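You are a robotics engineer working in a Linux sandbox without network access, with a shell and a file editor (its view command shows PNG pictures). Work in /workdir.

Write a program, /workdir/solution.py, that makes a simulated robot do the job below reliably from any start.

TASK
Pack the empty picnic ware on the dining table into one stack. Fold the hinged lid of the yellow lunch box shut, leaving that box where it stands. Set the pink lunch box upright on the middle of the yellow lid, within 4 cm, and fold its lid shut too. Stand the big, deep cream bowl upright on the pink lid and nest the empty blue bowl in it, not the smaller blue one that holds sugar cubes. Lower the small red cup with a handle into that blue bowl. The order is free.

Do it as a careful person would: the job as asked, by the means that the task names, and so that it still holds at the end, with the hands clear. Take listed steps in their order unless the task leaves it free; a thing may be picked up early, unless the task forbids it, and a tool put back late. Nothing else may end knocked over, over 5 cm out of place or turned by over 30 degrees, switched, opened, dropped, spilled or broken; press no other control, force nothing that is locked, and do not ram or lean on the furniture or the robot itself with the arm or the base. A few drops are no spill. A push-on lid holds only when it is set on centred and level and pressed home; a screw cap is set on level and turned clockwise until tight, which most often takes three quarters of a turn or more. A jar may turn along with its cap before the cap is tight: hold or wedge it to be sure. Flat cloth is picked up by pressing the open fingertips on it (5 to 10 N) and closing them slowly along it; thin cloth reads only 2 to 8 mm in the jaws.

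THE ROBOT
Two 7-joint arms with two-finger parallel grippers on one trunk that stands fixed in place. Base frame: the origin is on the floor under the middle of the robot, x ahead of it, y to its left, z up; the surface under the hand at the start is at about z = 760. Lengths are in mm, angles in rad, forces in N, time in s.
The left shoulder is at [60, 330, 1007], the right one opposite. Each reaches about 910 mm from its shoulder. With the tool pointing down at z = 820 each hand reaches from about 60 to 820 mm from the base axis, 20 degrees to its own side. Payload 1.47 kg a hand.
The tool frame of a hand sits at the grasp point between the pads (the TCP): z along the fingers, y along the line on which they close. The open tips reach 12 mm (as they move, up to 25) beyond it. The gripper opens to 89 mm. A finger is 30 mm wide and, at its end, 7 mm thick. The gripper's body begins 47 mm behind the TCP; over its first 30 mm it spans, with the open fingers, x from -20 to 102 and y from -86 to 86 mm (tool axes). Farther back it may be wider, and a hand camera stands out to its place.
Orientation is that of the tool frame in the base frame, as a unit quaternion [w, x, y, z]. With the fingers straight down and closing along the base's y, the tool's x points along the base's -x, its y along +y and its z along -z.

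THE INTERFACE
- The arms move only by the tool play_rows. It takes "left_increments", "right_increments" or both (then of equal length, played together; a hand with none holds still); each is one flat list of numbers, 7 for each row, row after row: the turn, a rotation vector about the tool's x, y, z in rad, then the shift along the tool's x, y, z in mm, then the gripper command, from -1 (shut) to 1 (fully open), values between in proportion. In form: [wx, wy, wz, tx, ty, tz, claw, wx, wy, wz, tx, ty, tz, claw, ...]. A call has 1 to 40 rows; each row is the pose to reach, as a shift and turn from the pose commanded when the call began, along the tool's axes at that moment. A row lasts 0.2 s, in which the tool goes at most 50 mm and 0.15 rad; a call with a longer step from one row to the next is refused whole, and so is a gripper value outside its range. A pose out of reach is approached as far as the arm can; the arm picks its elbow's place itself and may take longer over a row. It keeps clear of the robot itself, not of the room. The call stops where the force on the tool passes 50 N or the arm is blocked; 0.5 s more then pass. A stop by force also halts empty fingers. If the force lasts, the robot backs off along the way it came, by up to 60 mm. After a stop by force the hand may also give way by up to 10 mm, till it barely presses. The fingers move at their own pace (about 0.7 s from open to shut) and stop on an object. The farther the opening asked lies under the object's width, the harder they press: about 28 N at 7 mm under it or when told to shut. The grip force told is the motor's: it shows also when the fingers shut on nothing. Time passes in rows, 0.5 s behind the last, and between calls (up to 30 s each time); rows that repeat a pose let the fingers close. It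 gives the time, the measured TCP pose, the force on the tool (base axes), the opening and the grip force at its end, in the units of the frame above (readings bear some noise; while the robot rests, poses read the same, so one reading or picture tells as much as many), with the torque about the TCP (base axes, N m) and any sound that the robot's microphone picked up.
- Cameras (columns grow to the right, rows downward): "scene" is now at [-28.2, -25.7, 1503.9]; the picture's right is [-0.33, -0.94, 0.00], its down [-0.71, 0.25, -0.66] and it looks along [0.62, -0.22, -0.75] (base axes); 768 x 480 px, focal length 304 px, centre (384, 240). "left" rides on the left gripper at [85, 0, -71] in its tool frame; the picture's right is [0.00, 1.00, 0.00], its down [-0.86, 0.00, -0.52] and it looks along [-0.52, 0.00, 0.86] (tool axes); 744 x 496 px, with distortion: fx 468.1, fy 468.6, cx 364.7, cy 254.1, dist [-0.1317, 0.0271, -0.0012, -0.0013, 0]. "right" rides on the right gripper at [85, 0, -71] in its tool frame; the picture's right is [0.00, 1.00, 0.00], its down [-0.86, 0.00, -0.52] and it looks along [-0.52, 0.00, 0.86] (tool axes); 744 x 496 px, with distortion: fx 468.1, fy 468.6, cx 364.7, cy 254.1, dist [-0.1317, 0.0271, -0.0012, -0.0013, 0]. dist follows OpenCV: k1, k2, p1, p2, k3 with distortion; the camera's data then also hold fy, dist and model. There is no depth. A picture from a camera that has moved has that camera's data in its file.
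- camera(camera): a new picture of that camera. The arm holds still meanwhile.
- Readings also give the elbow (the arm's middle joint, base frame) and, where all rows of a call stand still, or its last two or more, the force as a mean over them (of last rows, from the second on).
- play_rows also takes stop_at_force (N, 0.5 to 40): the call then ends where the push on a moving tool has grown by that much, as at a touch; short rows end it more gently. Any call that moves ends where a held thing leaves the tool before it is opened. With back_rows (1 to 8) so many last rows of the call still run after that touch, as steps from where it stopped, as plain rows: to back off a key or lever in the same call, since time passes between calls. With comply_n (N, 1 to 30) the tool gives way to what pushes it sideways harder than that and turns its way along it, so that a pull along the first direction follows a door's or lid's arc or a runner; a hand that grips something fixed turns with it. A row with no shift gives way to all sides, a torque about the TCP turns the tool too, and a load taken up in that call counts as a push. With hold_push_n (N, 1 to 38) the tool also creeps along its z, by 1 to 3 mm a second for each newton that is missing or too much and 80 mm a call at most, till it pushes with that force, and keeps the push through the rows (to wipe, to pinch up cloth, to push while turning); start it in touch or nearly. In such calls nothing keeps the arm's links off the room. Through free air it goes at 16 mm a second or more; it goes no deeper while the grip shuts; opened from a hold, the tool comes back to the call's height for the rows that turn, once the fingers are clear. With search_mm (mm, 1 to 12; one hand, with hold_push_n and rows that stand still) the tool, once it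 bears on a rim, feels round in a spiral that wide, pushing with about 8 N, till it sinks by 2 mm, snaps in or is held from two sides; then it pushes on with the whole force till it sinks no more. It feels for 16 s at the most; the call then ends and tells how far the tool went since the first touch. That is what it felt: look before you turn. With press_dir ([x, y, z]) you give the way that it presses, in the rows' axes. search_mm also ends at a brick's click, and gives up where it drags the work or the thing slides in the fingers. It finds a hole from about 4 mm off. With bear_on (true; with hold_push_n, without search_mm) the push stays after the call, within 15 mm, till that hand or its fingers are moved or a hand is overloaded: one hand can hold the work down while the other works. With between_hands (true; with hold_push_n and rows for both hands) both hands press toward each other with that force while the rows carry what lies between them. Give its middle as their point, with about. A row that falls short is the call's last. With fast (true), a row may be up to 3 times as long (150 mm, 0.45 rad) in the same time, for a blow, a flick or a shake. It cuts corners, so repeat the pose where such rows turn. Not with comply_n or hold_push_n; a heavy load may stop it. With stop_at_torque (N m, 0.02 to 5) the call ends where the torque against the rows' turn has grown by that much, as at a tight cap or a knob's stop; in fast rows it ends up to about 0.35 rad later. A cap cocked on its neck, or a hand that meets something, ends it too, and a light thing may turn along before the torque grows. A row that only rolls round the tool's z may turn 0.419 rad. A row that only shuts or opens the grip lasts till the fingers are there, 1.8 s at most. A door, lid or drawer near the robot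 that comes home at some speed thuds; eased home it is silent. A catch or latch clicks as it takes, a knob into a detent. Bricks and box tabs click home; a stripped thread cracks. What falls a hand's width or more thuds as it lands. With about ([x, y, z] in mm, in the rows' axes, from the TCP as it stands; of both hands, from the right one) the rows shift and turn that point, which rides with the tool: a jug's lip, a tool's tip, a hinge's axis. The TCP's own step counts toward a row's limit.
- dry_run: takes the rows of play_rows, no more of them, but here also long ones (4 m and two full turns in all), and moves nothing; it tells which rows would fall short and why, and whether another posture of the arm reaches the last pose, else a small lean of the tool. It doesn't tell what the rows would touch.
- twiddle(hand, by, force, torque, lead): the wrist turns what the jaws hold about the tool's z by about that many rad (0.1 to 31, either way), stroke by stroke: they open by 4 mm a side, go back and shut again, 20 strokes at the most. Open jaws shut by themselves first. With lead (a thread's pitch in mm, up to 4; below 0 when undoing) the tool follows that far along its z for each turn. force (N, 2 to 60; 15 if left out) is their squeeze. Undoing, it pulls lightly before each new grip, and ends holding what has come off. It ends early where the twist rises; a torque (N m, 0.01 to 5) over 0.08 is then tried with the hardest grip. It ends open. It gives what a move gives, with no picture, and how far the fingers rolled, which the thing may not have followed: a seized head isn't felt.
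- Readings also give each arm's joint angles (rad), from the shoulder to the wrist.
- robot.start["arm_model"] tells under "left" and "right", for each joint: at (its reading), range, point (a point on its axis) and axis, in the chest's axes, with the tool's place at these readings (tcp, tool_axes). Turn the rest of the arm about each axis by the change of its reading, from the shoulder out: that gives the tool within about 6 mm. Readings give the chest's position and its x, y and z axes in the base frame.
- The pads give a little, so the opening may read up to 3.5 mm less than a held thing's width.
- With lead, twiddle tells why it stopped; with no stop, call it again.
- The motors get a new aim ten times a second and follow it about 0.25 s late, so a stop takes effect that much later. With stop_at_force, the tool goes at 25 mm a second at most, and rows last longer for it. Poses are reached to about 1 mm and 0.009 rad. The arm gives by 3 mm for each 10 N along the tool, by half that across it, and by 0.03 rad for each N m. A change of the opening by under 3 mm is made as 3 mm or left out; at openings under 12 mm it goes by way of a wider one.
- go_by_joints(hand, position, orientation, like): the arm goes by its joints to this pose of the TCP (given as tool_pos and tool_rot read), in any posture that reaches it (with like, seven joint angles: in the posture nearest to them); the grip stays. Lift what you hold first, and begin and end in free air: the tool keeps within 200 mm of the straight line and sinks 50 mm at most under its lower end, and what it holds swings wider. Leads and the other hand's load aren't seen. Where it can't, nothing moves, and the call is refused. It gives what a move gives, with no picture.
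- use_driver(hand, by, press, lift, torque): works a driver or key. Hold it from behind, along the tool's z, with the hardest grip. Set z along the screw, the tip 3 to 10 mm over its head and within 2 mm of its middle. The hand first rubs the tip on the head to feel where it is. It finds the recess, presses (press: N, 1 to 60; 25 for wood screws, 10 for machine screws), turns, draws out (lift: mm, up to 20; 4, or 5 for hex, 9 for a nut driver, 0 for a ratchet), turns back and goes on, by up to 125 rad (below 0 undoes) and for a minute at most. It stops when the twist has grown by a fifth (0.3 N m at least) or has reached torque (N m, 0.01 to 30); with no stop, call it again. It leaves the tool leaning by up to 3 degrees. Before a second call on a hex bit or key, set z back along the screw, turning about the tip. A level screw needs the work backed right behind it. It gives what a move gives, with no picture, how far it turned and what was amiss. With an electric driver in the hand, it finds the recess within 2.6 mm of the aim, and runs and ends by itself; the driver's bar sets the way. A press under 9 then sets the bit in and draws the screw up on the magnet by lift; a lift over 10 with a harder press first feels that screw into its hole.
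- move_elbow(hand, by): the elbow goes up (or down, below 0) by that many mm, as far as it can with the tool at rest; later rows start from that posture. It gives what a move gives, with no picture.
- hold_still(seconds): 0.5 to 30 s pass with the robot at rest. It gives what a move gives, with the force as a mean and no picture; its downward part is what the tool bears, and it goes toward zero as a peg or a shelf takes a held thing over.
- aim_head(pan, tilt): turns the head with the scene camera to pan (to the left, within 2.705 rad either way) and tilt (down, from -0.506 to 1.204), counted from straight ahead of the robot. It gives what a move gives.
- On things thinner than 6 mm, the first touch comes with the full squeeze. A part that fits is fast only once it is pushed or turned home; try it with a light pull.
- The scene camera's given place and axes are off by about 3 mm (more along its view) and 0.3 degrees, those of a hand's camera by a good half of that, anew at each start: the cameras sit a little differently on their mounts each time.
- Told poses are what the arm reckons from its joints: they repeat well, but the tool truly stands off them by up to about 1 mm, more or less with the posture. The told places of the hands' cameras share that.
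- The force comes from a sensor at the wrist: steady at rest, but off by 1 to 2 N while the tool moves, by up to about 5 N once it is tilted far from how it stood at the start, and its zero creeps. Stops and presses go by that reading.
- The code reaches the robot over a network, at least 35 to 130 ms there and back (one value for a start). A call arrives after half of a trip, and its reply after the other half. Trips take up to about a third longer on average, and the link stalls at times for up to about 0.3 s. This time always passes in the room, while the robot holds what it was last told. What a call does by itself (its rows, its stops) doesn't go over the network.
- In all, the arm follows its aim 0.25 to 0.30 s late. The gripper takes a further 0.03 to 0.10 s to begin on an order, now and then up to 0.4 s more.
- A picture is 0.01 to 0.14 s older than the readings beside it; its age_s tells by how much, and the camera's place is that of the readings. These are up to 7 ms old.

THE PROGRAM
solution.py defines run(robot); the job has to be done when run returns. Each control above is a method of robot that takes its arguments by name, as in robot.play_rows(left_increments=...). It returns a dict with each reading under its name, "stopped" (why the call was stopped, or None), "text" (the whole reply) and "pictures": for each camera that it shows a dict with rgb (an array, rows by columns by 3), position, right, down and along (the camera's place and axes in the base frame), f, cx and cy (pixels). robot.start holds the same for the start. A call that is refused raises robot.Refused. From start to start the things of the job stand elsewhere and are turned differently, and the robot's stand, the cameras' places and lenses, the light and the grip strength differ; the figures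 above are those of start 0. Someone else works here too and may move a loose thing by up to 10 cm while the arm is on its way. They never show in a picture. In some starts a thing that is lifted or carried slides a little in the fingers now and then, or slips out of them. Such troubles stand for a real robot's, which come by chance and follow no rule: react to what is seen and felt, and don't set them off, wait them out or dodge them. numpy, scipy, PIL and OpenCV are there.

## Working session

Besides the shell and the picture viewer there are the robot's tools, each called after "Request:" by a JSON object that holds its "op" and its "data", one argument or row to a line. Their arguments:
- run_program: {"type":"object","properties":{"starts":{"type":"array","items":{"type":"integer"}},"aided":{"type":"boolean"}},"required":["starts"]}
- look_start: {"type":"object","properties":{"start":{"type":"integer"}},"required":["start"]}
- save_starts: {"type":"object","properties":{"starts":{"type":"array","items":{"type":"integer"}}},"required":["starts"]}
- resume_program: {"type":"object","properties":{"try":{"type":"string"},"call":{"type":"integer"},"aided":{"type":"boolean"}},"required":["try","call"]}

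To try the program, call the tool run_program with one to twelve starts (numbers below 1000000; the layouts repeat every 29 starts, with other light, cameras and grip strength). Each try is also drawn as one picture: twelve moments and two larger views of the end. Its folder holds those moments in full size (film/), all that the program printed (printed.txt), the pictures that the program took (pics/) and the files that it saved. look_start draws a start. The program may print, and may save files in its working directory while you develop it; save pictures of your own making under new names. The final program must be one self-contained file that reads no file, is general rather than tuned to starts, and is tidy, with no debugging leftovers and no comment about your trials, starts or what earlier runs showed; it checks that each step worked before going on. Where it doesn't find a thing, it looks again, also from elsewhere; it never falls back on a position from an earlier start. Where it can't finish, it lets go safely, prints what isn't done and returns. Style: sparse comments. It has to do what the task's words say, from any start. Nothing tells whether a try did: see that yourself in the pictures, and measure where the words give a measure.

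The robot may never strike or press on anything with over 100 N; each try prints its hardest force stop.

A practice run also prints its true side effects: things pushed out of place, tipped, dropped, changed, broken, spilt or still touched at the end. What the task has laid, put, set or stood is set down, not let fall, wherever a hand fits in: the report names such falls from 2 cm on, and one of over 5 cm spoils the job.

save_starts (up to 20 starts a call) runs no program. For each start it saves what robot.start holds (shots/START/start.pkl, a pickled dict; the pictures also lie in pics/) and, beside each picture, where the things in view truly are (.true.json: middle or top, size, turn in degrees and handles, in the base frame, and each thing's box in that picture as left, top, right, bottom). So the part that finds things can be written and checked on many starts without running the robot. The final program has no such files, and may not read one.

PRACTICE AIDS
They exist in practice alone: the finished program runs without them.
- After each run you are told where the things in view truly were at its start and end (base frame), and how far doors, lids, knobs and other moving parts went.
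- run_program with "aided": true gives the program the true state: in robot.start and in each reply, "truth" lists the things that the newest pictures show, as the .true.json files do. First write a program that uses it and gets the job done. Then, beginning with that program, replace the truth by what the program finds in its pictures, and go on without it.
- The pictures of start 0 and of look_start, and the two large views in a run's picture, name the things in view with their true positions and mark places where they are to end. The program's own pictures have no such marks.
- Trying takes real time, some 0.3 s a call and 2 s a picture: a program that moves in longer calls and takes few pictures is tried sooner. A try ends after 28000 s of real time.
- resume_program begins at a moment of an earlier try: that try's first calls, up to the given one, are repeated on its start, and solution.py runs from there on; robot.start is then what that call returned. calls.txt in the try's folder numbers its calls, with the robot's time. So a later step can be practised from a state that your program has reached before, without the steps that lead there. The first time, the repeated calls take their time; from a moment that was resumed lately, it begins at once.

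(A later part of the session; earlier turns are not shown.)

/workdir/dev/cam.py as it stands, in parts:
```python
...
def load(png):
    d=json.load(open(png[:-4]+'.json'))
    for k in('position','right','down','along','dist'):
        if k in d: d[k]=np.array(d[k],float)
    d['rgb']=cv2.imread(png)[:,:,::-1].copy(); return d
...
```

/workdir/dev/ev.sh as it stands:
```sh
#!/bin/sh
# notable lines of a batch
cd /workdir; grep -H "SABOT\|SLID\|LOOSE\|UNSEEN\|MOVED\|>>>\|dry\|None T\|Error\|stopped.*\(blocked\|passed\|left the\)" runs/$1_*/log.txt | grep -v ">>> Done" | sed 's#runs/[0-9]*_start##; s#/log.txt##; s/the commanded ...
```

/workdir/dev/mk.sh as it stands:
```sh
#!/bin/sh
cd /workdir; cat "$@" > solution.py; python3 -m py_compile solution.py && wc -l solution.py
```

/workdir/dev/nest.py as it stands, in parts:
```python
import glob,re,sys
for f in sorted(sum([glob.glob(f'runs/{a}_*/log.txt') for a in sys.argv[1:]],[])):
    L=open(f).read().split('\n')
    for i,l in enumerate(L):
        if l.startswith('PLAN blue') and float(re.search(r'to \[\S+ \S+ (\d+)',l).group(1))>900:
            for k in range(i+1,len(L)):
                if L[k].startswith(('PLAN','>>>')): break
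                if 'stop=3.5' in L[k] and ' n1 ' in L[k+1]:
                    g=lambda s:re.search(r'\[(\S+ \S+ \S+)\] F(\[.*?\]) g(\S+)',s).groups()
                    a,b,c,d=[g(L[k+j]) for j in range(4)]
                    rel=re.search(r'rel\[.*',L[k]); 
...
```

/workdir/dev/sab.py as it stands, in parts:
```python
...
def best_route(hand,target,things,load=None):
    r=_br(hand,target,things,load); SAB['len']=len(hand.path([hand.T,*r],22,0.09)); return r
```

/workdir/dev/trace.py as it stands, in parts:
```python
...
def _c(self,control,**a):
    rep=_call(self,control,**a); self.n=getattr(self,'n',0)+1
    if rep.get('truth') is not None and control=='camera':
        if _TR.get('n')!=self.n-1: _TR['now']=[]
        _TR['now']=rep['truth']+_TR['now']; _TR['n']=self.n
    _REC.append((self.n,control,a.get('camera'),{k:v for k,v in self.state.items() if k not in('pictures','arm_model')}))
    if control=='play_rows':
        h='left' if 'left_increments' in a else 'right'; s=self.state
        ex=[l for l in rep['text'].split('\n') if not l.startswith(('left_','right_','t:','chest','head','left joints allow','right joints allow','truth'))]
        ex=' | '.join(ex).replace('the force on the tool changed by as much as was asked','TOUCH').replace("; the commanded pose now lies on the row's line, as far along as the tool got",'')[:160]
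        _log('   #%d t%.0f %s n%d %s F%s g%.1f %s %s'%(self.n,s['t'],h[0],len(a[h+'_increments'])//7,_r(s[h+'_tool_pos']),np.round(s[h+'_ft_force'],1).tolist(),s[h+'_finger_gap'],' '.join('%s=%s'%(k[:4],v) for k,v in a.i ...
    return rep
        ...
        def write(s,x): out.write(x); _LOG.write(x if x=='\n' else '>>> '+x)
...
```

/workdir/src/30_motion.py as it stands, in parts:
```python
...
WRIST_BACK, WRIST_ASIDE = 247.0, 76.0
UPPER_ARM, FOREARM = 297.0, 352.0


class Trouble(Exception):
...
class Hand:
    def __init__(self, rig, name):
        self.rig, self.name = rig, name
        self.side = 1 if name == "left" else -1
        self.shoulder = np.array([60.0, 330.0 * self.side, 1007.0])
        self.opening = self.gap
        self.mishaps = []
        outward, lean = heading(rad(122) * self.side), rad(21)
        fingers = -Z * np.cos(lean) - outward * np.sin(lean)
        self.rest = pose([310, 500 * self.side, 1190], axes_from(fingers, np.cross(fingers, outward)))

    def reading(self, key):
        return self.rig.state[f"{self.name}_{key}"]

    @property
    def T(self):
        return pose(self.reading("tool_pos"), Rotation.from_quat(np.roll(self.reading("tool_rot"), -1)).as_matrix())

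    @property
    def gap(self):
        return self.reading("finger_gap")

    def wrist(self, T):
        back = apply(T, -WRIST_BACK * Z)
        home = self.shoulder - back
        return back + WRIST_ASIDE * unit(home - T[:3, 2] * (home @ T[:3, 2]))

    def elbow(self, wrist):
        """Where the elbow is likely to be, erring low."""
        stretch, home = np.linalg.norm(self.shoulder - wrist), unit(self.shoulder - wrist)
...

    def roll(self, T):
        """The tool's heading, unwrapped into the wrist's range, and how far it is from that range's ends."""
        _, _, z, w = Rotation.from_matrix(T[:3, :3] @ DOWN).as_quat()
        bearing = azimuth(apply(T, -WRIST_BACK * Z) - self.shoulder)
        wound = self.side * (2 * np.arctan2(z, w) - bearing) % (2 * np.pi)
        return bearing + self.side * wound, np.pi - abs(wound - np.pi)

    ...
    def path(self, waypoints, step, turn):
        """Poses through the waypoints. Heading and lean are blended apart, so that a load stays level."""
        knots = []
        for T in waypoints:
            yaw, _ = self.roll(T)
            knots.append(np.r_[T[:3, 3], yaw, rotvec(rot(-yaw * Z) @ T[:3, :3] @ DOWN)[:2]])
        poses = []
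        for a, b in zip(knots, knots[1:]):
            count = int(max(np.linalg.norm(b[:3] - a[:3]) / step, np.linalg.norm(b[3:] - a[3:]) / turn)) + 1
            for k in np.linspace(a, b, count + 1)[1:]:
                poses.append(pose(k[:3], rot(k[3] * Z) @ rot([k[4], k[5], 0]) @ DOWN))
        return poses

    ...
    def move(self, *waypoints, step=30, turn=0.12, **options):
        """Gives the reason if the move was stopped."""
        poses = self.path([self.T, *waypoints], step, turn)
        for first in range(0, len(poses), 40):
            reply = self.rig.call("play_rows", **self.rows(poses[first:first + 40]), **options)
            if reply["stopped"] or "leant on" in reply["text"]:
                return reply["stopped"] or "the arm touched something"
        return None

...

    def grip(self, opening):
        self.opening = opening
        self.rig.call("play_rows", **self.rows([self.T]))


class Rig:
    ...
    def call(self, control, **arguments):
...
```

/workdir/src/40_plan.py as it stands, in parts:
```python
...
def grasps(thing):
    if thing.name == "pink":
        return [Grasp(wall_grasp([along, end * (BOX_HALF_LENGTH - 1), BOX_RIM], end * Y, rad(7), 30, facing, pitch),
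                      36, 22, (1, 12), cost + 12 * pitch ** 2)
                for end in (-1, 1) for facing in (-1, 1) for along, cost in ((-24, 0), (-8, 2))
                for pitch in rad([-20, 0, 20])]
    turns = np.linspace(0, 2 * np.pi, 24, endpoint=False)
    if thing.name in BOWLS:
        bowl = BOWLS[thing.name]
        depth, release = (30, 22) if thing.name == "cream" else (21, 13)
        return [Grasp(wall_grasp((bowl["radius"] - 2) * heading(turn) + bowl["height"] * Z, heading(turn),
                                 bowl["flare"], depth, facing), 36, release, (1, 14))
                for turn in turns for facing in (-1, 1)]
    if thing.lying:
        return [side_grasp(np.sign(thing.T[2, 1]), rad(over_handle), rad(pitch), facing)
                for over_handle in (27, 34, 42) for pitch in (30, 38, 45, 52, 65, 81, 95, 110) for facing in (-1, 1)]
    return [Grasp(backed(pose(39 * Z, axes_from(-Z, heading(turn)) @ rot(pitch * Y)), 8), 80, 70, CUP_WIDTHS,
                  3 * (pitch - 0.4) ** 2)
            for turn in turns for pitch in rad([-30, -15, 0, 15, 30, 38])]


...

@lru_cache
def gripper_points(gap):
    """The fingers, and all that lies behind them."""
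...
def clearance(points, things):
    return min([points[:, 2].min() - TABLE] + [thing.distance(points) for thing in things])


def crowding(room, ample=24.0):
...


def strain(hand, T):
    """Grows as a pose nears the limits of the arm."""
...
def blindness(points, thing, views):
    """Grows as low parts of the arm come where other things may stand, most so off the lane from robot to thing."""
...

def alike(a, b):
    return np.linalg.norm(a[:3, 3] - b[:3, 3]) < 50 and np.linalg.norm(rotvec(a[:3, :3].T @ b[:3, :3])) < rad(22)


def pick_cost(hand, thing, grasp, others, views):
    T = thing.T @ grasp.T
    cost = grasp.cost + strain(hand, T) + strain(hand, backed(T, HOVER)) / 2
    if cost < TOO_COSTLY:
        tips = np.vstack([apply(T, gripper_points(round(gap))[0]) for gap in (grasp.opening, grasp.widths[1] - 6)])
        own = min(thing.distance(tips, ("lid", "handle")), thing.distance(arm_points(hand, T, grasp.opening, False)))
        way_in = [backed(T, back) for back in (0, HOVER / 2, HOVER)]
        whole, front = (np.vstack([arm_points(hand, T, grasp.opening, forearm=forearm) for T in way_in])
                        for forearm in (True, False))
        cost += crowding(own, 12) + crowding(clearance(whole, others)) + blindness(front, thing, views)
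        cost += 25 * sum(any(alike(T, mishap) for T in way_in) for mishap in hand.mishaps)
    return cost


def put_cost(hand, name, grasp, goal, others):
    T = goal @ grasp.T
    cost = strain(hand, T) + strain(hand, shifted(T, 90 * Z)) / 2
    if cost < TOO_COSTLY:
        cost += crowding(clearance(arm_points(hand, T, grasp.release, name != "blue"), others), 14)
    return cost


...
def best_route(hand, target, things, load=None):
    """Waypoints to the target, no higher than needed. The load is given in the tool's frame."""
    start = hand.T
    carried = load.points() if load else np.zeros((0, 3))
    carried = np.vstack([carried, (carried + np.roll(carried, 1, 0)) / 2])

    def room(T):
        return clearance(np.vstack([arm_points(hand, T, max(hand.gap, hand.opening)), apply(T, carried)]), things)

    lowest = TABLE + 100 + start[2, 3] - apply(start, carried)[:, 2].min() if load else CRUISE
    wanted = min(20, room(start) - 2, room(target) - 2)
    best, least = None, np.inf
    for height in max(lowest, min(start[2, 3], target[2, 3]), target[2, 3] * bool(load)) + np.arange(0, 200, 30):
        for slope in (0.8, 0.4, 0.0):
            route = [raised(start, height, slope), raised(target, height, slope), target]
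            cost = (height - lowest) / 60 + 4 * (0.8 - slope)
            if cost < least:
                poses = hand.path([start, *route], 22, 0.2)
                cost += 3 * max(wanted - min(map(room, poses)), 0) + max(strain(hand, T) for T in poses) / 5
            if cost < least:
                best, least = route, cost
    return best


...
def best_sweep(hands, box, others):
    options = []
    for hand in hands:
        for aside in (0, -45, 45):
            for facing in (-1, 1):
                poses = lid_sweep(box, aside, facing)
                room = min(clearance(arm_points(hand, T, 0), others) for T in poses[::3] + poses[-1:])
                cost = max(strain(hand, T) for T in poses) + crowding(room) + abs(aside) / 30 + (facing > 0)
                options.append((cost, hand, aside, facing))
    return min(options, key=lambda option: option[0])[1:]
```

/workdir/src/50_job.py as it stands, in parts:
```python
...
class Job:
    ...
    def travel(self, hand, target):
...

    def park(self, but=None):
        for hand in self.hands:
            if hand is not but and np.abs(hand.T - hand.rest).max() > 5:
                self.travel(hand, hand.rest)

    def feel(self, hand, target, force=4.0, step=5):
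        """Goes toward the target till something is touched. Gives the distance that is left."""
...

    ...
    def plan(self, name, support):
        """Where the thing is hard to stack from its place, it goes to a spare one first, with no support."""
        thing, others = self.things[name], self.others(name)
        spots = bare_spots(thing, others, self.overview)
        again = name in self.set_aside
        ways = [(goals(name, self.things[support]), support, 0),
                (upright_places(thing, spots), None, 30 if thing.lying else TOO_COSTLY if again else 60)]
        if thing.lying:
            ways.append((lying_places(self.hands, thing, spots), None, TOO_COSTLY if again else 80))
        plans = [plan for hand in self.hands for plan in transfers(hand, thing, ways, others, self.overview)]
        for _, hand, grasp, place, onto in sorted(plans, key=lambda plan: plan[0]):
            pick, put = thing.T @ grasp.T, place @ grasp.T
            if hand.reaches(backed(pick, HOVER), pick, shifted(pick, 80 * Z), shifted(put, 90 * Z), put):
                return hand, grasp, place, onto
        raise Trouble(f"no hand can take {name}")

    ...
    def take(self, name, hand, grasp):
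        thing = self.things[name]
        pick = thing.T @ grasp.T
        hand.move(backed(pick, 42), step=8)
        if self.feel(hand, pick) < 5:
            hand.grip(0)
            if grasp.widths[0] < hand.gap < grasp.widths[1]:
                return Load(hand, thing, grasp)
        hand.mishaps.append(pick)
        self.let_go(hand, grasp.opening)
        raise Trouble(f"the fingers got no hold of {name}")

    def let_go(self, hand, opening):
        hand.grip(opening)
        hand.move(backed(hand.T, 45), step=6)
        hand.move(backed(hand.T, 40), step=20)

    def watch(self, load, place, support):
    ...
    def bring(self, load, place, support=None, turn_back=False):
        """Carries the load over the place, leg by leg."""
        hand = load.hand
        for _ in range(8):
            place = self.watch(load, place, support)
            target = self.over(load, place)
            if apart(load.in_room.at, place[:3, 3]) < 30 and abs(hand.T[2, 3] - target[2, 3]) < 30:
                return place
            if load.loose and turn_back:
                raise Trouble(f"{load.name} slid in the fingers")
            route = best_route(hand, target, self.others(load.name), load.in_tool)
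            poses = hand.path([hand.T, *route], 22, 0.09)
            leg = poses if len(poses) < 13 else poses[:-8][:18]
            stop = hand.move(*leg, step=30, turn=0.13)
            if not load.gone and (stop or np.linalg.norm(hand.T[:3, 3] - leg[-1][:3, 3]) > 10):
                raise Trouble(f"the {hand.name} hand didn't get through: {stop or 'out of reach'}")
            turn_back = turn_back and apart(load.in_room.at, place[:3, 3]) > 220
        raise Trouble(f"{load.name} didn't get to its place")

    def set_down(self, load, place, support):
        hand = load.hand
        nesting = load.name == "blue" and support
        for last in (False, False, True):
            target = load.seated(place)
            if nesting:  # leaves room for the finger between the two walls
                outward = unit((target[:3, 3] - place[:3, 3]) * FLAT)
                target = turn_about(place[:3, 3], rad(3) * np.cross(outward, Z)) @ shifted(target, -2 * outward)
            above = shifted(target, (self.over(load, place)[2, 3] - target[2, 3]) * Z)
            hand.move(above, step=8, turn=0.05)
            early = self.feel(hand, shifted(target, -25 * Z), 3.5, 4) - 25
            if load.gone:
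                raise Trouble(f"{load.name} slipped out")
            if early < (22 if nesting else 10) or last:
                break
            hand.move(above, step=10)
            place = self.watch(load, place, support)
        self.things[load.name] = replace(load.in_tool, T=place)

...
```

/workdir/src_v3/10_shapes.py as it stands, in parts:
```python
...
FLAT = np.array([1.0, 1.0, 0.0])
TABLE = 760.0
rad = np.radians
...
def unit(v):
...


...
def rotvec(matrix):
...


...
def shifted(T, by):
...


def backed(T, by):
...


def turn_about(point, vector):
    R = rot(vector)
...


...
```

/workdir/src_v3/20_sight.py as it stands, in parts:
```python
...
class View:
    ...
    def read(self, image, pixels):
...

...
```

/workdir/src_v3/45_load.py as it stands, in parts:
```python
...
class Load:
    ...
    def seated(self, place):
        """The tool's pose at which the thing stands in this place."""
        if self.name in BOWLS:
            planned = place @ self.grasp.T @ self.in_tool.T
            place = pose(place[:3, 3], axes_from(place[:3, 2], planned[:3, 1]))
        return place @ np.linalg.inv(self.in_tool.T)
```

```bash
cd /workdir && cat > dev/sub.py <<'E'
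def sub(f,a,b):
    s=open(f).read(); assert s.count(a)==1,(f,a,s.count(a)); open(f,'w').write(s.replace(a,b))
sh='src/10_shapes.py'; si='src/20_sight.py'; m='src/30_motion.py'; p='src/40_plan.py'; l='src/45_load.py'; j='src/50_job.py'
E
python3 - <<'E'
exec(open('dev/sub.py').read())
sub(m,'UPPER_ARM, FOREARM = 297.0, 352.0\n','UPPER_ARM, FOREARM = 297.0, 352.0\nREST_JOINTS = [-0.5, -0.48, -0.25, 1.87, 0.23, 1.8, 1.45]\n')
sub(m,'''    def roll(self, T):
        """The tool's heading, unwrapped into the wrist's range, and how far it is from that range's ends."""
''','''    def roll(self, T, last_joint=0.0):
        """The tool's heading, unwrapped to suit the last joint, and how far that joint is from its ends."""
''')
sub(m,'''        wound = self.side * (2 * np.arctan2(z, w) - bearing) % (2 * np.pi)
''','''        wound = last_joint + (self.side * (2 * np.arctan2(z, w) - bearing) - last_joint) % (2 * np.pi)
''')
sub(m,'''        """Poses through the waypoints. Heading and lean are blended apart, so that a load stays level."""
        knots = []
        for T in waypoints:
            yaw, _ = self.roll(T)
''','''        """Poses from here through the waypoints. Heading and lean are blended apart, so that a load stays level."""
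        knots, last_joint = [], self.reading("joint angles")[6]
        for T in (self.T, *waypoints):
            near = not knots or np.abs(T[:3, :3] - self.T[:3, :3]).max() < 0.1
            yaw, _ = self.roll(T, last_joint if near else 0.0)
''')
s=open(m).read().replace('self.path([self.T, *waypoints]','self.path(waypoints'); open(m,'w').write(s)
sub(p,'hand.path([start, *route], 22, 0.2)','hand.path(route, 22, 0.2)')
sub(j,'hand.path([hand.T, *route], 22, 0.09)','hand.path(route, 22, 0.09)')
E
sed -i 's/hand.path(\[hand.T,\*r\]/hand.path(r/' dev/sab.py; grep -n "\.path(" src/*.py dev/*.py
```

```text
src/30_motion.py:90:        poses = self.path(waypoints, step, turn)
src/30_motion.py:98:        poses = self.path(waypoints, 140, 0.4)
src/40_plan.py:215:                poses = hand.path(route, 22, 0.2)
src/50_job.py:231:            poses = hand.path(route, 22, 0.09)
dev/clean_v2.py:606:        poses = self.path([self.T, *waypoints], step, turn)
dev/clean_v2.py:614:        poses = self.path([self.T, *waypoints], 140, 0.4)
dev/clean_v2.py:845:                poses = hand.path([start, *route], 22, 0.2)
dev/clean_v2.py:1146:            poses = hand.path([hand.T, *route], 22, 0.09)
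dev/p1.py:13:        try: txt=robot.dry_run(**hand.rows(hand.path([hand.T,backed(T,HOVER),T],140,0.4)))['text']
dev/sab.py:21:    r=_br(hand,target,things,load); SAB['len']=len(hand.path(r,22,0.09)); return r
dev/x5.py:10:        P=hand.path([hand.T,*W],140,.4)
dev/xlib.py:35:    def go(s,h,p,R=None,**kw): return s.path(h,[(p,R)],**kw)
dev/xlib.py:60:    return x.path(h,W,step=50,turn=0.15,**kw)
```

```bash
cd /workdir && python3 - <<'E'
exec(open('dev/sub.py').read())
sub(p,'''@lru_cache
def gripper_points''','''def lowered(name, tool, place):
    """The blue bowl goes into the cream one tilted away from the tool: a finger would jam between the walls."""
    if name != "blue" or place[2, 3] < TABLE + 30:
        return tool
    outward = unit((tool[:3, 3] - place[:3, 3]) * FLAT)
    return shifted(turn_about(place[:3, 3] - 43 * outward, rad(14) * np.cross(outward, Z)) @ tool, 11 * outward)


@lru_cache
def gripper_points''')
sub(p,'''    T = goal @ grasp.T
    cost = strain(hand, T) + strain(hand, shifted(T, 90 * Z)) / 2
''','''    T = lowered(name, goal @ grasp.T, goal)
    cost = strain(hand, T) + strain(hand, shifted(T, 90 * Z)) / 2
''')
sub(p,'(30, 22) if thing.name == "cream" else (21, 13)','(30, 22) if thing.name == "cream" else (21, 16)')
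sub(p,'''def alike(a, b):
    return np.linalg.norm(a[:3, 3] - b[:3, 3]) < 50 and np.linalg.norm(rotvec(a[:3, :3].T @ b[:3, :3])) < rad(22)
''','''def misgiving(hand, poses):
    """Grows with each time that this hand has failed at a pose like one of these."""
    return 25 * sum(any(np.linalg.norm(T[:3, 3] - failed[:3, 3]) < 40 and np.abs(T - failed)[:3, :3].max() < 0.35
                        for T in poses) for failed in hand.mishaps)
''')
sub(p,'''        cost += crowding(own, 12) + crowding(clearance(whole, others)) + blindness(front, thing, views)
        cost += 25 * sum(any(alike(T, mishap) for T in way_in) for mishap in hand.mishaps)
''','''        cost += crowding(own, 12) + crowding(clearance(whole, others))
        cost += blindness(front, thing, views) + misgiving(hand, way_in)
''')
sub(p,'''                options.append((cost, hand, aside, facing))
''','''                options.append((cost + misgiving(hand, [backed(poses[0], 70)]), hand, aside, facing))
''')
sub(l,'''        return place @ np.linalg.inv(self.in_tool.T)
''','''        return lowered(self.name, place @ np.linalg.inv(self.in_tool.T), place)
''')
sub(j,'''        nesting = load.name == "blue" and support
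''','')
sub(j,'''            if nesting:  # leaves room for the finger between the two walls
                outward = unit((target[:3, 3] - place[:3, 3]) * FLAT)
                target = turn_about(place[:3, 3], rad(3) * np.cross(outward, Z)) @ shifted(target, -2 * outward)
''','')
sub(j,'if early < (22 if nesting else 10) or last:','if early < 12 or last:')
sub(j,'pick, put = thing.T @ grasp.T, place @ grasp.T\n','pick, put = thing.T @ grasp.T, lowered(name, place @ grasp.T, place)\n')
sub(j,'''        hand.move(backed(pick, 42), step=8)
''','''        hand.move(backed(pick, 42), step=8)
        hand.tare()
''')
sub(j,'''        hand.grip(opening)
        hand.move(backed(hand.T, 45), step=6)
        hand.move(backed(hand.T, 40), step=20)
''','''        """Opens and backs off. What comes along on the fingers is put down again."""
        down = hand.T
        for wider in (0, 8, 16):
            hand.grip(opening + wider)
            hand.move(backed(down, 40), step=6)
            if hand.burden < 1.6:
                break
            self.feel(hand, down)
        hand.move(backed(down, 85), step=15)
''')
sub(j,'''                self.travel(hand, hand.rest)
''','''                self.travel(hand, hand.rest)
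                hand.unwind()
''')
sub(m,'''        self.mishaps = []
''','''        self.mishaps = []
        self.tare()
''')
sub(m,'''    def wrist(self, T):''','''    @property
    def burden(self):
        return self.unladen - self.reading("ft_force")[2]

    def tare(self):
        self.unladen = self.reading("ft_force")[2]

    def wrist(self, T):''')
sub(m,'''    def grip(self, opening):''','''    def unwind(self):
        """At rest, brings an arm that has drifted into an odd posture back to its usual one."""
        if np.abs(np.subtract(self.reading("joint angles"), REST_JOINTS)).max() > 1.5:
            with suppress(Trouble):
                self.rig.call("go_by_joints", hand=self.name, position=self.reading("tool_pos"),
                              orientation=self.reading("tool_rot"), like=REST_JOINTS)

    def grip(self, opening):''')
E
cat > dev/x20.py <<'E'

def run(robot):
    job=Job(robot); h=job.hands[1]; h.unladen=-0.2; h.opening=0
    f=Rig.call
    def c(s,k,**a):
        r=f(s,k,**a); print(k,np.round(h.T[:3,3]),np.round(h.reading('ft_force'),1),h.gap,r['stopped'],[(t['name'][:4],t['centre'],t['tilt']) for t in r.get('truth',[]) if 'bowl' in t['name']]); return r
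    Rig.call=c
    job.let_go(h,13)
E
dev/mk.sh src/*.py dev/x20.py; python3 -c "
import pickle;s=pickle.load(open('shots/1/start.pkl','rb'));print(type(s['left_tool_pos']),type(s['left_tool_rot']),s['left_ft_force'])"
```

```text
1332 solution.py
<class 'list'> <class 'list'> [0.0, 0.0, 0.0]
```

Request:
{"op": "resume_program", "data": {
  "try": "020_start62",
  "call": 105,
  "aided": true
}}

```text
start 62: the program ran to its end; ended at 194 s after 6 calls; force stops 0; side effects: none; picture: runs/021_start62/film.png
truly, at the start (base frame, mm): lunch box lid middle [328.0, -200.0, 870.0], turned to 105.0 degrees (shut 0.0, open 105.0); lunch box middle [399.0, 74.0, 781.0], turned 117.0 degrees; second lunch box lid middle [299.0, 24.0, 870.0], turned to 105.0 degrees (shut 0.0, open 105.0); mixing bowl middle [662.0, -261.0, 795.0], turned -173.0 degrees; soup bowl middle [667.0, 31.0, 791.0], turned -77.0 degrees; coffee cup middle [751.0, 190.0, 788.0], turned 107.0 degrees; lunch box middle [440.0, -200.0, 781.0], turned 90.0 degrees
truly, at the end (base frame, mm): lunch box lid middle [443.0, -200.0, 827.0], turned to -0.0 degrees (shut 0.0, open 105.0); lunch box middle [438.0, -198.0, 856.0], turned 90.0 degrees; second lunch box lid middle [441.0, -198.0, 901.0], turned to -0.0 degrees (shut 0.0, open 105.0); mixing bowl middle [428.0, -200.0, 944.0], turned -172.0 degrees; soup bowl middle [425.0, -200.0, 944.0], turned -94.0 degrees; coffee cup middle [751.0, 190.0, 788.0], turned 107.0 degrees; lunch box middle [441.0, -200.0, 781.0], turned 90.0 degrees; nutcracker lever middle [630.0, 529.0, 939.0], turned to 0.0 degrees (shut 0.0, open 60.0)
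truly, parts that move: lunch box lid turns from 0 (shut) to 105 (open) degrees: 105 at the start, -0 to 105 on the way, -0 at the end; second lunch box lid turns from 0 (shut) to 105 (open) degrees: 105 at the start, -0 to 105 on the way, -0 at the end; nutcracker lever turns from 0 (shut) to 60 (open) degrees: 0 at the start, 0 to 0 on the way, 0 at the end; music box lid turns from 0 (shut) to 100 (open) degrees: -0 at the start, -0 to -0 on the way, -0 at the end; coffee mill crank turns from 0 (shut) to 360 (open) degrees: 0 at the start, 0 to 0 on the way, 0 at the end; metronome weight slides from 0 (shut) to 90 (open) mm: 45 at the start, 45 to 45 on the way, 45 at the end; metronome catch slides from 0 (shut) to 20 (open) mm: 0 at the start, 0 to 0 on the way, 0 at the end; soda stand head slides from 0 (shut) to 150 (open) mm: 0 at the start, 0 to 0 on the way, 0 at the end
play_rows [ 368. -195.  998.] [1.6 0.3 2.1] 12.4 None [('mixi', [433.0, -199.0, 944.0], 0), ('soup', [437.0, -203.0, 952.0], 4)]
play_rows [ 355. -195. 1031.] [ 0.1 -0.1 -6.3] 13.3 None [('mixi', [413.0, -197.0, 966.0], 9), ('soup', [418.0, -202.0, 974.0], 13)]
play_rows [ 368. -195.  998.] [ 0.1  0.1 -0.3] 12.7 None [('mixi', [428.0, -200.0, 944.0], 0), ('soup', [425.0, -200.0, 944.0], 0)]
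play_rows [ 368. -195.  999.] [ 0.2  0.2 -0.4] 20.8 None [('mixi', [428.0, -200.0, 944.0], 0), ('soup', [425.0, -200.0, 944.0], 0)]
play_rows [ 355. -195. 1035.] [ 0.1  0.  -0.4] 20.8 None [('mixi', [428.0, -200.0, 944.0], 0), ('soup', [425.0, -200.0, 944.0], 0)]
play_rows [ 342. -191. 1077.] [ 0.1  0.1 -0.5] 20.8 None [('mixi', [428.0, -200.0, 944.0], 0), ('soup', [425.0, -200.0, 944.0], 0)]
```

```bash
cd /workdir && sed -i "s/    if control=='play_rows':/    if control=='go_by_joints': _log(' UNWIND',a['hand'],rep['text'][-200:].replace(chr(10),' '),self.state[a['hand']+'_joint angles'])\n    if control=='play_rows':/" dev/trace.py && sed -i 's/SABOT\\|/SABOT\\|UNWIND\\|leant\\|reach\\|/' dev/ev.sh && dev/mk.sh src/*.py dev/trace.py
```

```text
1406 solution.py
```

Request:
{"op": "run_program", "data": {
  "starts": [62,64,70,71,72,73,74,75],
  "aided": true
}}

```text
start 62: the program ran to its end; ended at 255 s after 148 calls; force stops 0; side effects: none; picture: runs/022_start62/film.png
truly, at the start (base frame, mm): lunch box lid middle [328.0, -200.0, 870.0], turned to 105.0 degrees (shut 0.0, open 105.0); lunch box middle [399.0, 74.0, 781.0], turned 117.0 degrees; second lunch box lid middle [299.0, 24.0, 870.0], turned to 105.0 degrees (shut 0.0, open 105.0); mixing bowl middle [662.0, -261.0, 795.0], turned -173.0 degrees; soup bowl middle [667.0, 31.0, 791.0], turned -77.0 degrees; coffee cup middle [751.0, 190.0, 788.0], turned 107.0 degrees; lunch box middle [440.0, -200.0, 781.0], turned 90.0 degrees
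truly, at the end (base frame, mm): lunch box lid middle [444.0, -199.0, 827.0], turned to -0.0 degrees (shut 0.0, open 105.0); lunch box middle [440.0, -199.0, 856.0], turned 90.0 degrees; second lunch box lid middle [443.0, -199.0, 901.0], turned to -0.0 degrees (shut 0.0, open 105.0); mixing bowl middle [439.0, -200.0, 944.0], turned -154.0 degrees; soup bowl middle [435.0, -202.0, 944.0], turned -77.0 degrees; coffee cup middle [434.0, -192.0, 947.0], turned 101.0 degrees; nutcracker lever middle [630.0, 529.0, 939.0], turned to 0.0 degrees (shut 0.0, open 60.0)
truly, parts that move: lunch box lid turns from 0 (shut) to 105 (open) degrees: 105 at the start, -0 to 105 on the way, -0 at the end; second lunch box lid turns from 0 (shut) to 105 (open) degrees: 105 at the start, -0 to 105 on the way, -0 at the end; nutcracker lever turns from 0 (shut) to 60 (open) degrees: 0 at the start, 0 to 0 on the way, 0 at the end; coffee mill crank turns from 0 (shut) to 360 (open) degrees: 0 at the start, 0 to 0 on the way, 0 at the end; music box lid turns from 0 (shut) to 100 (open) degrees: -0 at the start, -0 to -0 on the way, -0 at the end; music box crank turns from 0 (shut) to 360 (open) degrees: 0 at the start, 0 to 0 on the way, 0 at the end; soda stand head slides from 0 (shut) to 150 (open) mm: 0 at the start, 0 to 0 on the way, 0 at the end; soda siphon stand gas button slides from 0 (shut) to 6 (open) mm: -0 at the start, -0 to -0 on the way, -0 at the end
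Done.

start 64: the program ran to its end; ended at 247 s after 139 calls; force stops 0; side effects: none; picture: runs/022_start64/film.png
truly, at the start (base frame, mm): lunch box lid middle [278.0, -150.0, 870.0], turned to 105.0 degrees (shut 0.0, open 105.0); lunch box middle [358.0, 217.0, 781.0], turned 29.0 degrees; second lunch box lid middle [304.0, 315.0, 870.0], turned to 105.0 degrees (shut 0.0, open 105.0); mixing bowl middle [598.0, -263.0, 795.0], turned -160.0 degrees; soup bowl middle [584.0, 101.0, 791.0], turned 176.0 degrees; coffee cup middle [621.0, 310.0, 788.0], turned 137.0 degrees; music box lid middle [568.0, -480.0, 840.0], turned to -0.0 degrees (shut 0.0, open 100.0); lunch box middle [390.0, -150.0, 781.0], turned 90.0 degrees
truly, at the end (base frame, mm): lunch box lid middle [392.0, -150.0, 827.0], turned to -0.0 degrees (shut 0.0, open 105.0); lunch box middle [389.0, -149.0, 856.0], turned 90.0 degrees; second lunch box lid middle [392.0, -149.0, 901.0], turned to -0.0 degrees (shut 0.0, open 105.0); mixing bowl middle [384.0, -153.0, 944.0], turned -141.0 degrees; soup bowl middle [382.0, -156.0, 944.0], turned -173.0 degrees; coffee cup middle [375.0, -150.0, 947.0], turned 142.0 degrees; nutcracker lever middle [580.0, 578.0, 939.0], turned to 0.0 degrees (shut 0.0, open 60.0); music box lid middle [568.0, -480.0, 840.0], turned to -0.0 degrees (shut 0.0, open 100.0)
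truly, parts that move: lunch box lid turns from 0 (shut) to 105 (open) degrees: 105 at the start, -0 to 105 on the way, -0 at the end; second lunch box lid turns from 0 (shut) to 105 (open) degrees: 105 at the start, -0 to 105 on the way, -0 at the end; music box lid turns from 0 (shut) to 100 (open) degrees: -0 at the start, -0 to -0 on the way, -0 at the end; nutcracker lever turns from 0 (shut) to 60 (open) degrees: 0 at the start, 0 to 0 on the way, 0 at the end; coffee mill crank turns from 0 (shut) to 360 (open) degrees: 0 at the start, 0 to 0 on the way, 0 at the end; music box crank turns from 0 (shut) to 360 (open) degrees: 0 at the start, 0 to 0 on the way, 0 at the end; metronome weight slides from 0 (shut) to 90 (open) mm: 45 at the start, 45 to 45 on the way, 45 at the end; soda stand head slides from 0 (shut) to 150 (open) mm: 0 at the start, 0 to 0 on the way, 0 at the end
Done.

start 70: the program ran to its end; ended at 238 s after 141 calls; force stops 0; side effects: none; picture: runs/022_start70/film.png
truly, at the start (base frame, mm): lunch box lid middle [278.0, -200.0, 870.0], turned to 105.0 degrees (shut 0.0, open 105.0); lunch box middle [345.0, 127.0, 781.0], turned 154.0 degrees; second lunch box lid middle [296.0, 26.0, 870.0], turned to 105.0 degrees (shut 0.0, open 105.0); mixing bowl middle [578.0, -210.0, 795.0], turned 83.0 degrees; soup bowl middle [636.0, 19.0, 791.0], turned -48.0 degrees; coffee cup middle [676.0, 200.0, 788.0], turned 121.0 degrees; lunch box middle [390.0, -200.0, 781.0], turned 90.0 degrees
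truly, at the end (base frame, mm): lunch box lid middle [394.0, -201.0, 827.0], turned to -0.0 degrees (shut 0.0, open 105.0); lunch box middle [393.0, -202.0, 856.0], turned 90.0 degrees; second lunch box lid middle [396.0, -202.0, 901.0], turned to -0.0 degrees (shut 0.0, open 105.0); mixing bowl middle [392.0, -204.0, 944.0], turned 81.0 degrees; soup bowl middle [388.0, -206.0, 944.0], turned -45.0 degrees; coffee cup middle [386.0, -200.0, 947.0], turned 118.0 degrees; nutcracker lever middle [580.0, 529.0, 939.0], turned to 0.0 degrees (shut 0.0, open 60.0); music box lid middle [568.0, -530.0, 840.0], turned to -0.0 degrees (shut 0.0, open 100.0)
truly, parts that move: lunch box lid turns from 0 (shut) to 105 (open) degrees: 105 at the start, -0 to 105 on the way, -0 at the end; second lunch box lid turns from 0 (shut) to 105 (open) degrees: 105 at the start, -0 to 105 on the way, -0 at the end; nutcracker lever turns from 0 (shut) to 60 (open) degrees: 0 at the start, 0 to 0 on the way, 0 at the end; music box lid turns from 0 (shut) to 100 (open) degrees: -0 at the start, -0 to -0 on the way, -0 at the end; coffee mill crank turns from 0 (shut) to 360 (open) degrees: 0 at the start, 0 to 0 on the way, 0 at the end; music box crank turns from 0 (shut) to 360 (open) degrees: 0 at the start, 0 to 0 on the way, 0 at the end; soda stand head slides from 0 (shut) to 150 (open) mm: 0 at the start, 0 to 0 on the way, 0 at the end
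Done.

start 71: the program ran to its end; ended at 250 s after 145 calls; force stops 0; side effects: none; picture: runs/022_start71/film.png
truly, at the start (base frame, mm): lunch box lid middle [328.0, -150.0, 870.0], turned to 105.0 degrees (shut 0.0, open 105.0); lunch box middle [447.0, 245.0, 781.0], turned -108.0 degrees; second lunch box lid middle [554.0, 211.0, 870.0], turned to 105.0 degrees (shut 0.0, open 105.0); mixing bowl middle [643.0, -124.0, 795.0], turned 0.0 degrees; soup bowl middle [675.0, 102.0, 791.0], turned -179.0 degrees; coffee cup middle [652.0, 307.0, 788.0], turned -26.0 degrees
truly, at the end (base frame, mm): lunch box lid middle [443.0, -150.0, 827.0], turned to -0.0 degrees (shut 0.0, open 105.0); lunch box middle [438.0, -148.0, 856.0], turned 90.0 degrees; second lunch box lid middle [441.0, -148.0, 901.0], turned to -0.0 degrees (shut 0.0, open 105.0); mixing bowl middle [436.0, -148.0, 944.0], turned -23.0 degrees; soup bowl middle [432.0, -151.0, 944.0], turned -176.0 degrees; coffee cup middle [439.0, -157.0, 947.0], turned -40.0 degrees; nutcracker lever middle [630.0, 578.0, 939.0], turned to 0.0 degrees (shut 0.0, open 60.0)
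truly, parts that move: lunch box lid turns from 0 (shut) to 105 (open) degrees: 105 at the start, -0 to 105 on the way, -0 at the end; second lunch box lid turns from 0 (shut) to 105 (open) degrees: 105 at the start, -0 to 105 on the way, -0 at the end; nutcracker lever turns from 0 (shut) to 60 (open) degrees: 0 at the start, 0 to 0 on the way, 0 at the end; music box lid turns from 0 (shut) to 100 (open) degrees: -0 at the start, -0 to -0 on the way, -0 at the end; coffee mill crank turns from 0 (shut) to 360 (open) degrees: 0 at the start, 0 to 0 on the way, 0 at the end; music box crank turns from 0 (shut) to 360 (open) degrees: 0 at the start, 0 to 0 on the way, 0 at the end; soda stand head slides from 0 (shut) to 150 (open) mm: 0 at the start, 0 to 0 on the way, 0 at the end
Done.

start 72: the program ran to its end; ended at 247 s after 143 calls; force stops 0; side effects: none; picture: runs/022_start72/film.png
truly, at the start (base frame, mm): lunch box lid middle [378.0, -150.0, 870.0], turned to 105.0 degrees (shut 0.0, open 105.0); lunch box middle [445.0, 264.0, 781.0], turned -154.0 degrees; second lunch box lid middle [494.0, 164.0, 870.0], turned to 105.0 degrees (shut 0.0, open 105.0); mixing bowl middle [670.0, -182.0, 795.0], turned 92.0 degrees; soup bowl middle [681.0, 6.0, 791.0], turned 82.0 degrees; coffee cup middle [769.0, 196.0, 788.0], turned 167.0 degrees
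truly, at the end (base frame, mm): lunch box lid middle [493.0, -150.0, 827.0], turned to -0.0 degrees (shut 0.0, open 105.0); lunch box middle [489.0, -147.0, 856.0], turned 90.0 degrees; second lunch box lid middle [491.0, -147.0, 901.0], turned to -0.0 degrees (shut 0.0, open 105.0); mixing bowl middle [486.0, -148.0, 944.0], turned 73.0 degrees; soup bowl middle [483.0, -148.0, 944.0], turned 100.0 degrees; coffee cup middle [476.0, -142.0, 947.0], turned 140.0 degrees
truly, parts that move: lunch box lid turns from 0 (shut) to 105 (open) degrees: 105 at the start, -0 to 105 on the way, -0 at the end; second lunch box lid turns from 0 (shut) to 105 (open) degrees: 105 at the start, -0 to 105 on the way, -0 at the end; music box lid turns from 0 (shut) to 100 (open) degrees: -0 at the start, -0 to -0 on the way, -0 at the end; coffee mill crank turns from 0 (shut) to 360 (open) degrees: 0 at the start, 0 to 0 on the way, 0 at the end; music box crank turns from 0 (shut) to 360 (open) degrees: 0 at the start, 0 to 0 on the way, 0 at the end; soda stand head slides from 0 (shut) to 150 (open) mm: 0 at the start, 0 to 0 on the way, 0 at the end; soda siphon stand gas button slides from 0 (shut) to 6 (open) mm: -0 at the start, -0 to -0 on the way, -0 at the end; nutcracker lever turns from 0 (shut) to 60 (open) degrees: 0 at the start, 0 to 0 on the way, 0 at the end
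Done.

start 73: the program ran to its end; ended at 252 s after 142 calls; force stops 0; side effects: none; picture: runs/022_start73/film.png
truly, at the start (base frame, mm): lunch box lid middle [278.0, -150.0, 870.0], turned to 105.0 degrees (shut 0.0, open 105.0); lunch box middle [323.0, 320.0, 781.0], turned -58.0 degrees; second lunch box lid middle [418.0, 379.0, 870.0], turned to 105.0 degrees (shut 0.0, open 105.0); mixing bowl middle [577.0, -252.0, 795.0], turned 179.0 degrees; soup bowl middle [590.0, 11.0, 791.0], turned 103.0 degrees; coffee cup middle [605.0, 234.0, 788.0], turned -136.0 degrees; lunch box middle [390.0, -150.0, 781.0], turned 90.0 degrees
truly, at the end (base frame, mm): lunch box lid middle [393.0, -150.0, 827.0], turned to -0.0 degrees (shut 0.0, open 105.0); lunch box middle [389.0, -143.0, 856.0], turned 90.0 degrees; second lunch box lid middle [392.0, -143.0, 901.0], turned to -0.0 degrees (shut 0.0, open 105.0); mixing bowl middle [389.0, -142.0, 944.0], turned -158.0 degrees; soup bowl middle [386.0, -139.0, 944.0], turned 98.0 degrees; coffee cup middle [378.0, -138.0, 947.0], turned 179.0 degrees; nutcracker lever middle [580.0, 579.0, 939.0], turned to 0.0 degrees (shut 0.0, open 60.0); music box lid middle [568.0, -480.0, 840.0], turned to -0.0 degrees (shut 0.0, open 100.0)
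truly, parts that move: lunch box lid turns from 0 (shut) to 105 (open) degrees: 105 at the start, -0 to 105 on the way, -0 at the end; second lunch box lid turns from 0 (shut) to 105 (open) degrees: 105 at the start, -0 to 105 on the way, -0 at the end; nutcracker lever turns from 0 (shut) to 60 (open) degrees: 0 at the start, 0 to 0 on the way, 0 at the end; music box lid turns from 0 (shut) to 100 (open) degrees: -0 at the start, -0 to -0 on the way, -0 at the end; coffee mill crank turns from 0 (shut) to 360 (open) degrees: 0 at the start, 0 to 0 on the way, 0 at the end; music box crank turns from 0 (shut) to 360 (open) degrees: 0 at the start, 0 to 0 on the way, 0 at the end; metronome weight slides from 0 (shut) to 90 (open) mm: 45 at the start, 45 to 45 on the way, 45 at the end; soda stand head slides from 0 (shut) to 150 (open) mm: 0 at the start, 0 to 0 on the way, 0 at the end
Done.

start 74: the program ran to its end; ended at 250 s after 140 calls; force stops 0; side effects: none; picture: runs/022_start74/film.png
truly, at the start (base frame, mm): lunch box lid middle [278.0, -150.0, 870.0], turned to 105.0 degrees (shut 0.0, open 105.0); lunch box middle [362.0, 136.0, 781.0], turned -160.0 degrees; second lunch box lid middle [400.0, 31.0, 870.0], turned to 105.0 degrees (shut 0.0, open 105.0); mixing bowl middle [587.0, -258.0, 795.0], turned -113.0 degrees; soup bowl middle [582.0, 38.0, 791.0], turned -176.0 degrees; coffee cup middle [675.0, 254.0, 788.0], turned -151.0 degrees
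truly, at the end (base frame, mm): lunch box lid middle [393.0, -150.0, 827.0], turned to -0.0 degrees (shut 0.0, open 105.0); lunch box middle [392.0, -146.0, 856.0], turned 90.0 degrees; second lunch box lid middle [394.0, -146.0, 901.0], turned to -0.0 degrees (shut 0.0, open 105.0); mixing bowl middle [395.0, -143.0, 944.0], turned -72.0 degrees; soup bowl middle [394.0, -143.0, 944.0], turned -155.0 degrees; coffee cup middle [387.0, -143.0, 947.0], turned 180.0 degrees; nutcracker lever middle [580.0, 579.0, 939.0], turned to 0.0 degrees (shut 0.0, open 60.0); music box lid middle [568.0, -480.0, 840.0], turned to -0.0 degrees (shut 0.0, open 100.0)
truly, parts that move: lunch box lid turns from 0 (shut) to 105 (open) degrees: 105 at the start, -0 to 105 on the way, -0 at the end; second lunch box lid turns from 0 (shut) to 105 (open) degrees: 105 at the start, -0 to 105 on the way, -0 at the end; nutcracker lever turns from 0 (shut) to 60 (open) degrees: 0 at the start, 0 to 0 on the way, 0 at the end; music box lid turns from 0 (shut) to 100 (open) degrees: -0 at the start, -0 to -0 on the way, -0 at the end; coffee mill crank turns from 0 (shut) to 360 (open) degrees: 0 at the start, 0 to 0 on the way, 0 at the end; music box crank turns from 0 (shut) to 360 (open) degrees: 0 at the start, 0 to 0 on the way, 0 at the end; metronome weight slides from 0 (shut) to 90 (open) mm: 45 at the start, 45 to 45 on the way, 45 at the end; soda stand head slides from 0 (shut) to 150 (open) mm: 0 at the start, 0 to 0 on the way, 0 at the end
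Done.

start 75: the program ran to its end; ended at 237 s after 141 calls; force stops 0; side effects: none; picture: runs/022_start75/film.png
truly, at the start (base frame, mm): lunch box lid middle [378.0, -150.0, 870.0], turned to 105.0 degrees (shut 0.0, open 105.0); lunch box middle [402.0, 139.0, 781.0], turned -153.0 degrees; second lunch box lid middle [453.0, 40.0, 870.0], turned to 105.0 degrees (shut 0.0, open 105.0); mixing bowl middle [689.0, -268.0, 795.0], turned 58.0 degrees; soup bowl middle [651.0, 13.0, 791.0], turned 91.0 degrees; coffee cup middle [725.0, 212.0, 788.0], turned -129.0 degrees
truly, at the end (base frame, mm): lunch box lid middle [493.0, -150.0, 827.0], turned to -0.0 degrees (shut 0.0, open 105.0); lunch box middle [487.0, -147.0, 856.0], turned 90.0 degrees; second lunch box lid middle [490.0, -147.0, 901.0], turned to -0.0 degrees (shut 0.0, open 105.0); mixing bowl middle [486.0, -147.0, 944.0], turned 62.0 degrees; soup bowl middle [483.0, -147.0, 944.0], turned 113.0 degrees; coffee cup middle [475.0, -144.0, 947.0], turned 162.0 degrees
truly, parts that move: lunch box lid turns from 0 (shut) to 105 (open) degrees: 105 at the start, -0 to 105 on the way, -0 at the end; second lunch box lid turns from 0 (shut) to 105 (open) degrees: 105 at the start, -0 to 105 on the way, -0 at the end; music box lid turns from 0 (shut) to 100 (open) degrees: -0 at the start, -0 to -0 on the way, -0 at the end; coffee mill crank turns from 0 (shut) to 360 (open) degrees: 0 at the start, 0 to 0 on the way, 0 at the end; music box crank turns from 0 (shut) to 360 (open) degrees: 0 at the start, 0 to 0 on the way, 0 at the end; metronome weight slides from 0 (shut) to 90 (open) mm: 45 at the start, 45 to 45 on the way, 45 at the end; soda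 stand head slides from 0 (shut) to 150 (open) mm: 0 at the start, 0 to 0 on the way, 0 at the end; nutcracker lever turns from 0 (shut) to 60 (open) degrees: 0 at the start, 0 to 0 on the way, 0 at the end
Done.
```

```bash
cd /workdir && python3 dev/nest.py 022; dev/ev.sh 022 | uniq | head -30; grep -h "see.*blue" runs/022_*/log.txt | grep " 94[0-9]\]" | awk 'NR%2'; grep -A16 "PLAN blue" runs/022_start62/log.txt | tail -9 | cut -c1-170
```

```text
022:62 r z 1001 [-0.5, -0.1, -1.0] g3.1 rel[-0 -1 0] t13 | 1001 [0.9, 0.9, -0.7] g15.5 | -0.6 g16.1 -0.6
022:64 r z 999 [-0.5, 0.2, -1.7] g4.0 rel[0 0 1] t12 | 999 [1.3, 0.1, 0.8] g15.5 | 0.1 g16.1 -0.5
022:70 r z 1001 [-0.4, 0.0, -0.6] g3.2 rel[-1 -0 0] t13 | 1000 [1.2, 0.1, -0.7] g15.6 | -0.2 g16.0 -0.2
022:71 r z 1001 [-0.6, 0.3, -0.9] g4.8 rel[-0 -0 0] t13 | 1001 [0.9, 0.5, -0.2] g15.5 | 0.0 g16.0 -0.1
022:72 r z 1005 [0.0, -0.1, -0.8] g5.9 rel[0 0 0] t14 | 1006 [0.2, 0.7, 2.3] g16.0 | 0.2 g16.0 0.3
022:73 l z 1001 [0.1, 0.0, -1.6] g4.7 rel[1 0 2] t14 | 1002 [0.0, -0.4, 0.4] g16.0 | 0.1 g16.0 0.0
022:74 r z 1006 [0.1, -0.6, -1.5] g6.1 rel[-0 -1 6] t13 | 1006 [0.2, -0.3, 0.1] g16.0 | 0.5 g16.0 0.5
022:75 r z 1007 [-0.3, -0.4, -2.0] g5.1 rel[0 -1 7] t13 | 1007 [-0.6, -0.4, -0.5] g16.0 | -0.1 g16.0 -0.2
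62: near #64 cream[628 -325 796] t0 m87 T[628 -325 795] t0 MOVED
64: see #98 cream None T[387 -151 944] t0
70: see #100 cream None T[392 -203 944] t0
72:   #30 t74 r n5 [367 193 829] F[-0.2, 0.0, -2.2] g5.3   +1.6s rel[1 -1 11] t6 SLID
72:   #33 t78 r n18 [425 48 917] F[0.0, 0.6, -2.0] g5.3   +6.1s rel[0 -1 10] t4 SLID
72:   #36 t82 r n12 [463 -44 914] F[-0.1, 0.2, -2.6] g5.3   +9.4s rel[1 -1 10] t2 SLID
72:   #39 t83 r n1 [463 -42 913] F[0.5, 0.2, -2.4] g5.3   +10.5s rel[1 -1 11] t1 SLID
72:   #40 t86 r n17 [462 -43 871] F[0.2, 0.4, -1.7] g5.3 stop=3.5 stopped in row 13 (right hand): TOUCH +13.7s rel[0 -1 9] t0 SLID
73: see #104 cream None T[389 -141 944] t0
74: see #99 cream None T[395 -145 944] t0
75:   #32 t77 r n18 [409 0 912] F[0.2, -0.2, -2.5] g2.9   +6.1s rel[-0 -2 8] t2 SLID
75:   #35 t80 r n11 [463 -43 916] F[0.1, -0.3, -2.5] g2.9   +9.1s rel[-1 -2 8] t1 SLID
75:   #38 t81 r n1 [463 -45 917] F[0.2, -0.4, -2.6] g2.9   +10.1s rel[0 -2 8] t1 SLID
75:   #95 t174 r n15 [475 -24 1105] F[0.0, -0.4, -2.4] g5.1   +5.6s rel[1 -2 8] t6 SLID
 see #115 blue[435 -201 943] t0 m94 T[435 -202 944] t0
 see #109 blue[388 -206 943] t0 m90 T[388 -206 944] t0
 see #111 blue[480 -147 946] t0 m93 T[483 -148 944] t0
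 see #108 blue[395 -142 942] t0 m89 T[394 -143 944] t0
   #98 t183 r n5 [592 15 855] F[0.3, -0.1, -3.1] g3.1   +1.6s rel[0 -2 2] t2
 held #100 blue[662 35 820] t1 m96 T[662 33 820] t2 
   #101 t188 r n18 [446 -82 1107] F[0.5, 0.0, -2.5] g3.1   +6.4s rel[-0 -1 2] t7
 held #103 blue[513 -63 1066] t6 m86 T[514 -65 1065] t7 
   #104 t190 r n9 [376 -218 1107] F[0.1, 0.1, -2.7] g3.1   +9.1s rel[-0 -2 2] t14
 held #106 blue[436 -200 1057] t14 m88 T[437 -202 1056] t14 
   #107 t192 r n1 [376 -218 1107] F[0.2, 0.0, -2.9] g3.1   +10.4s rel[0 -2 1] t14
   #108 t198 r n33 [376 -218 1001] F[-0.5, -0.1, -1.0] g3.1 stop=3.5 stopped in row 29 (right hand): TOUCH +16.8s rel[-0 -1 0] t13
   #109 t199 r n1 [376 -219 1001] F[0.9, 0.9, -0.7] g15.5  
```

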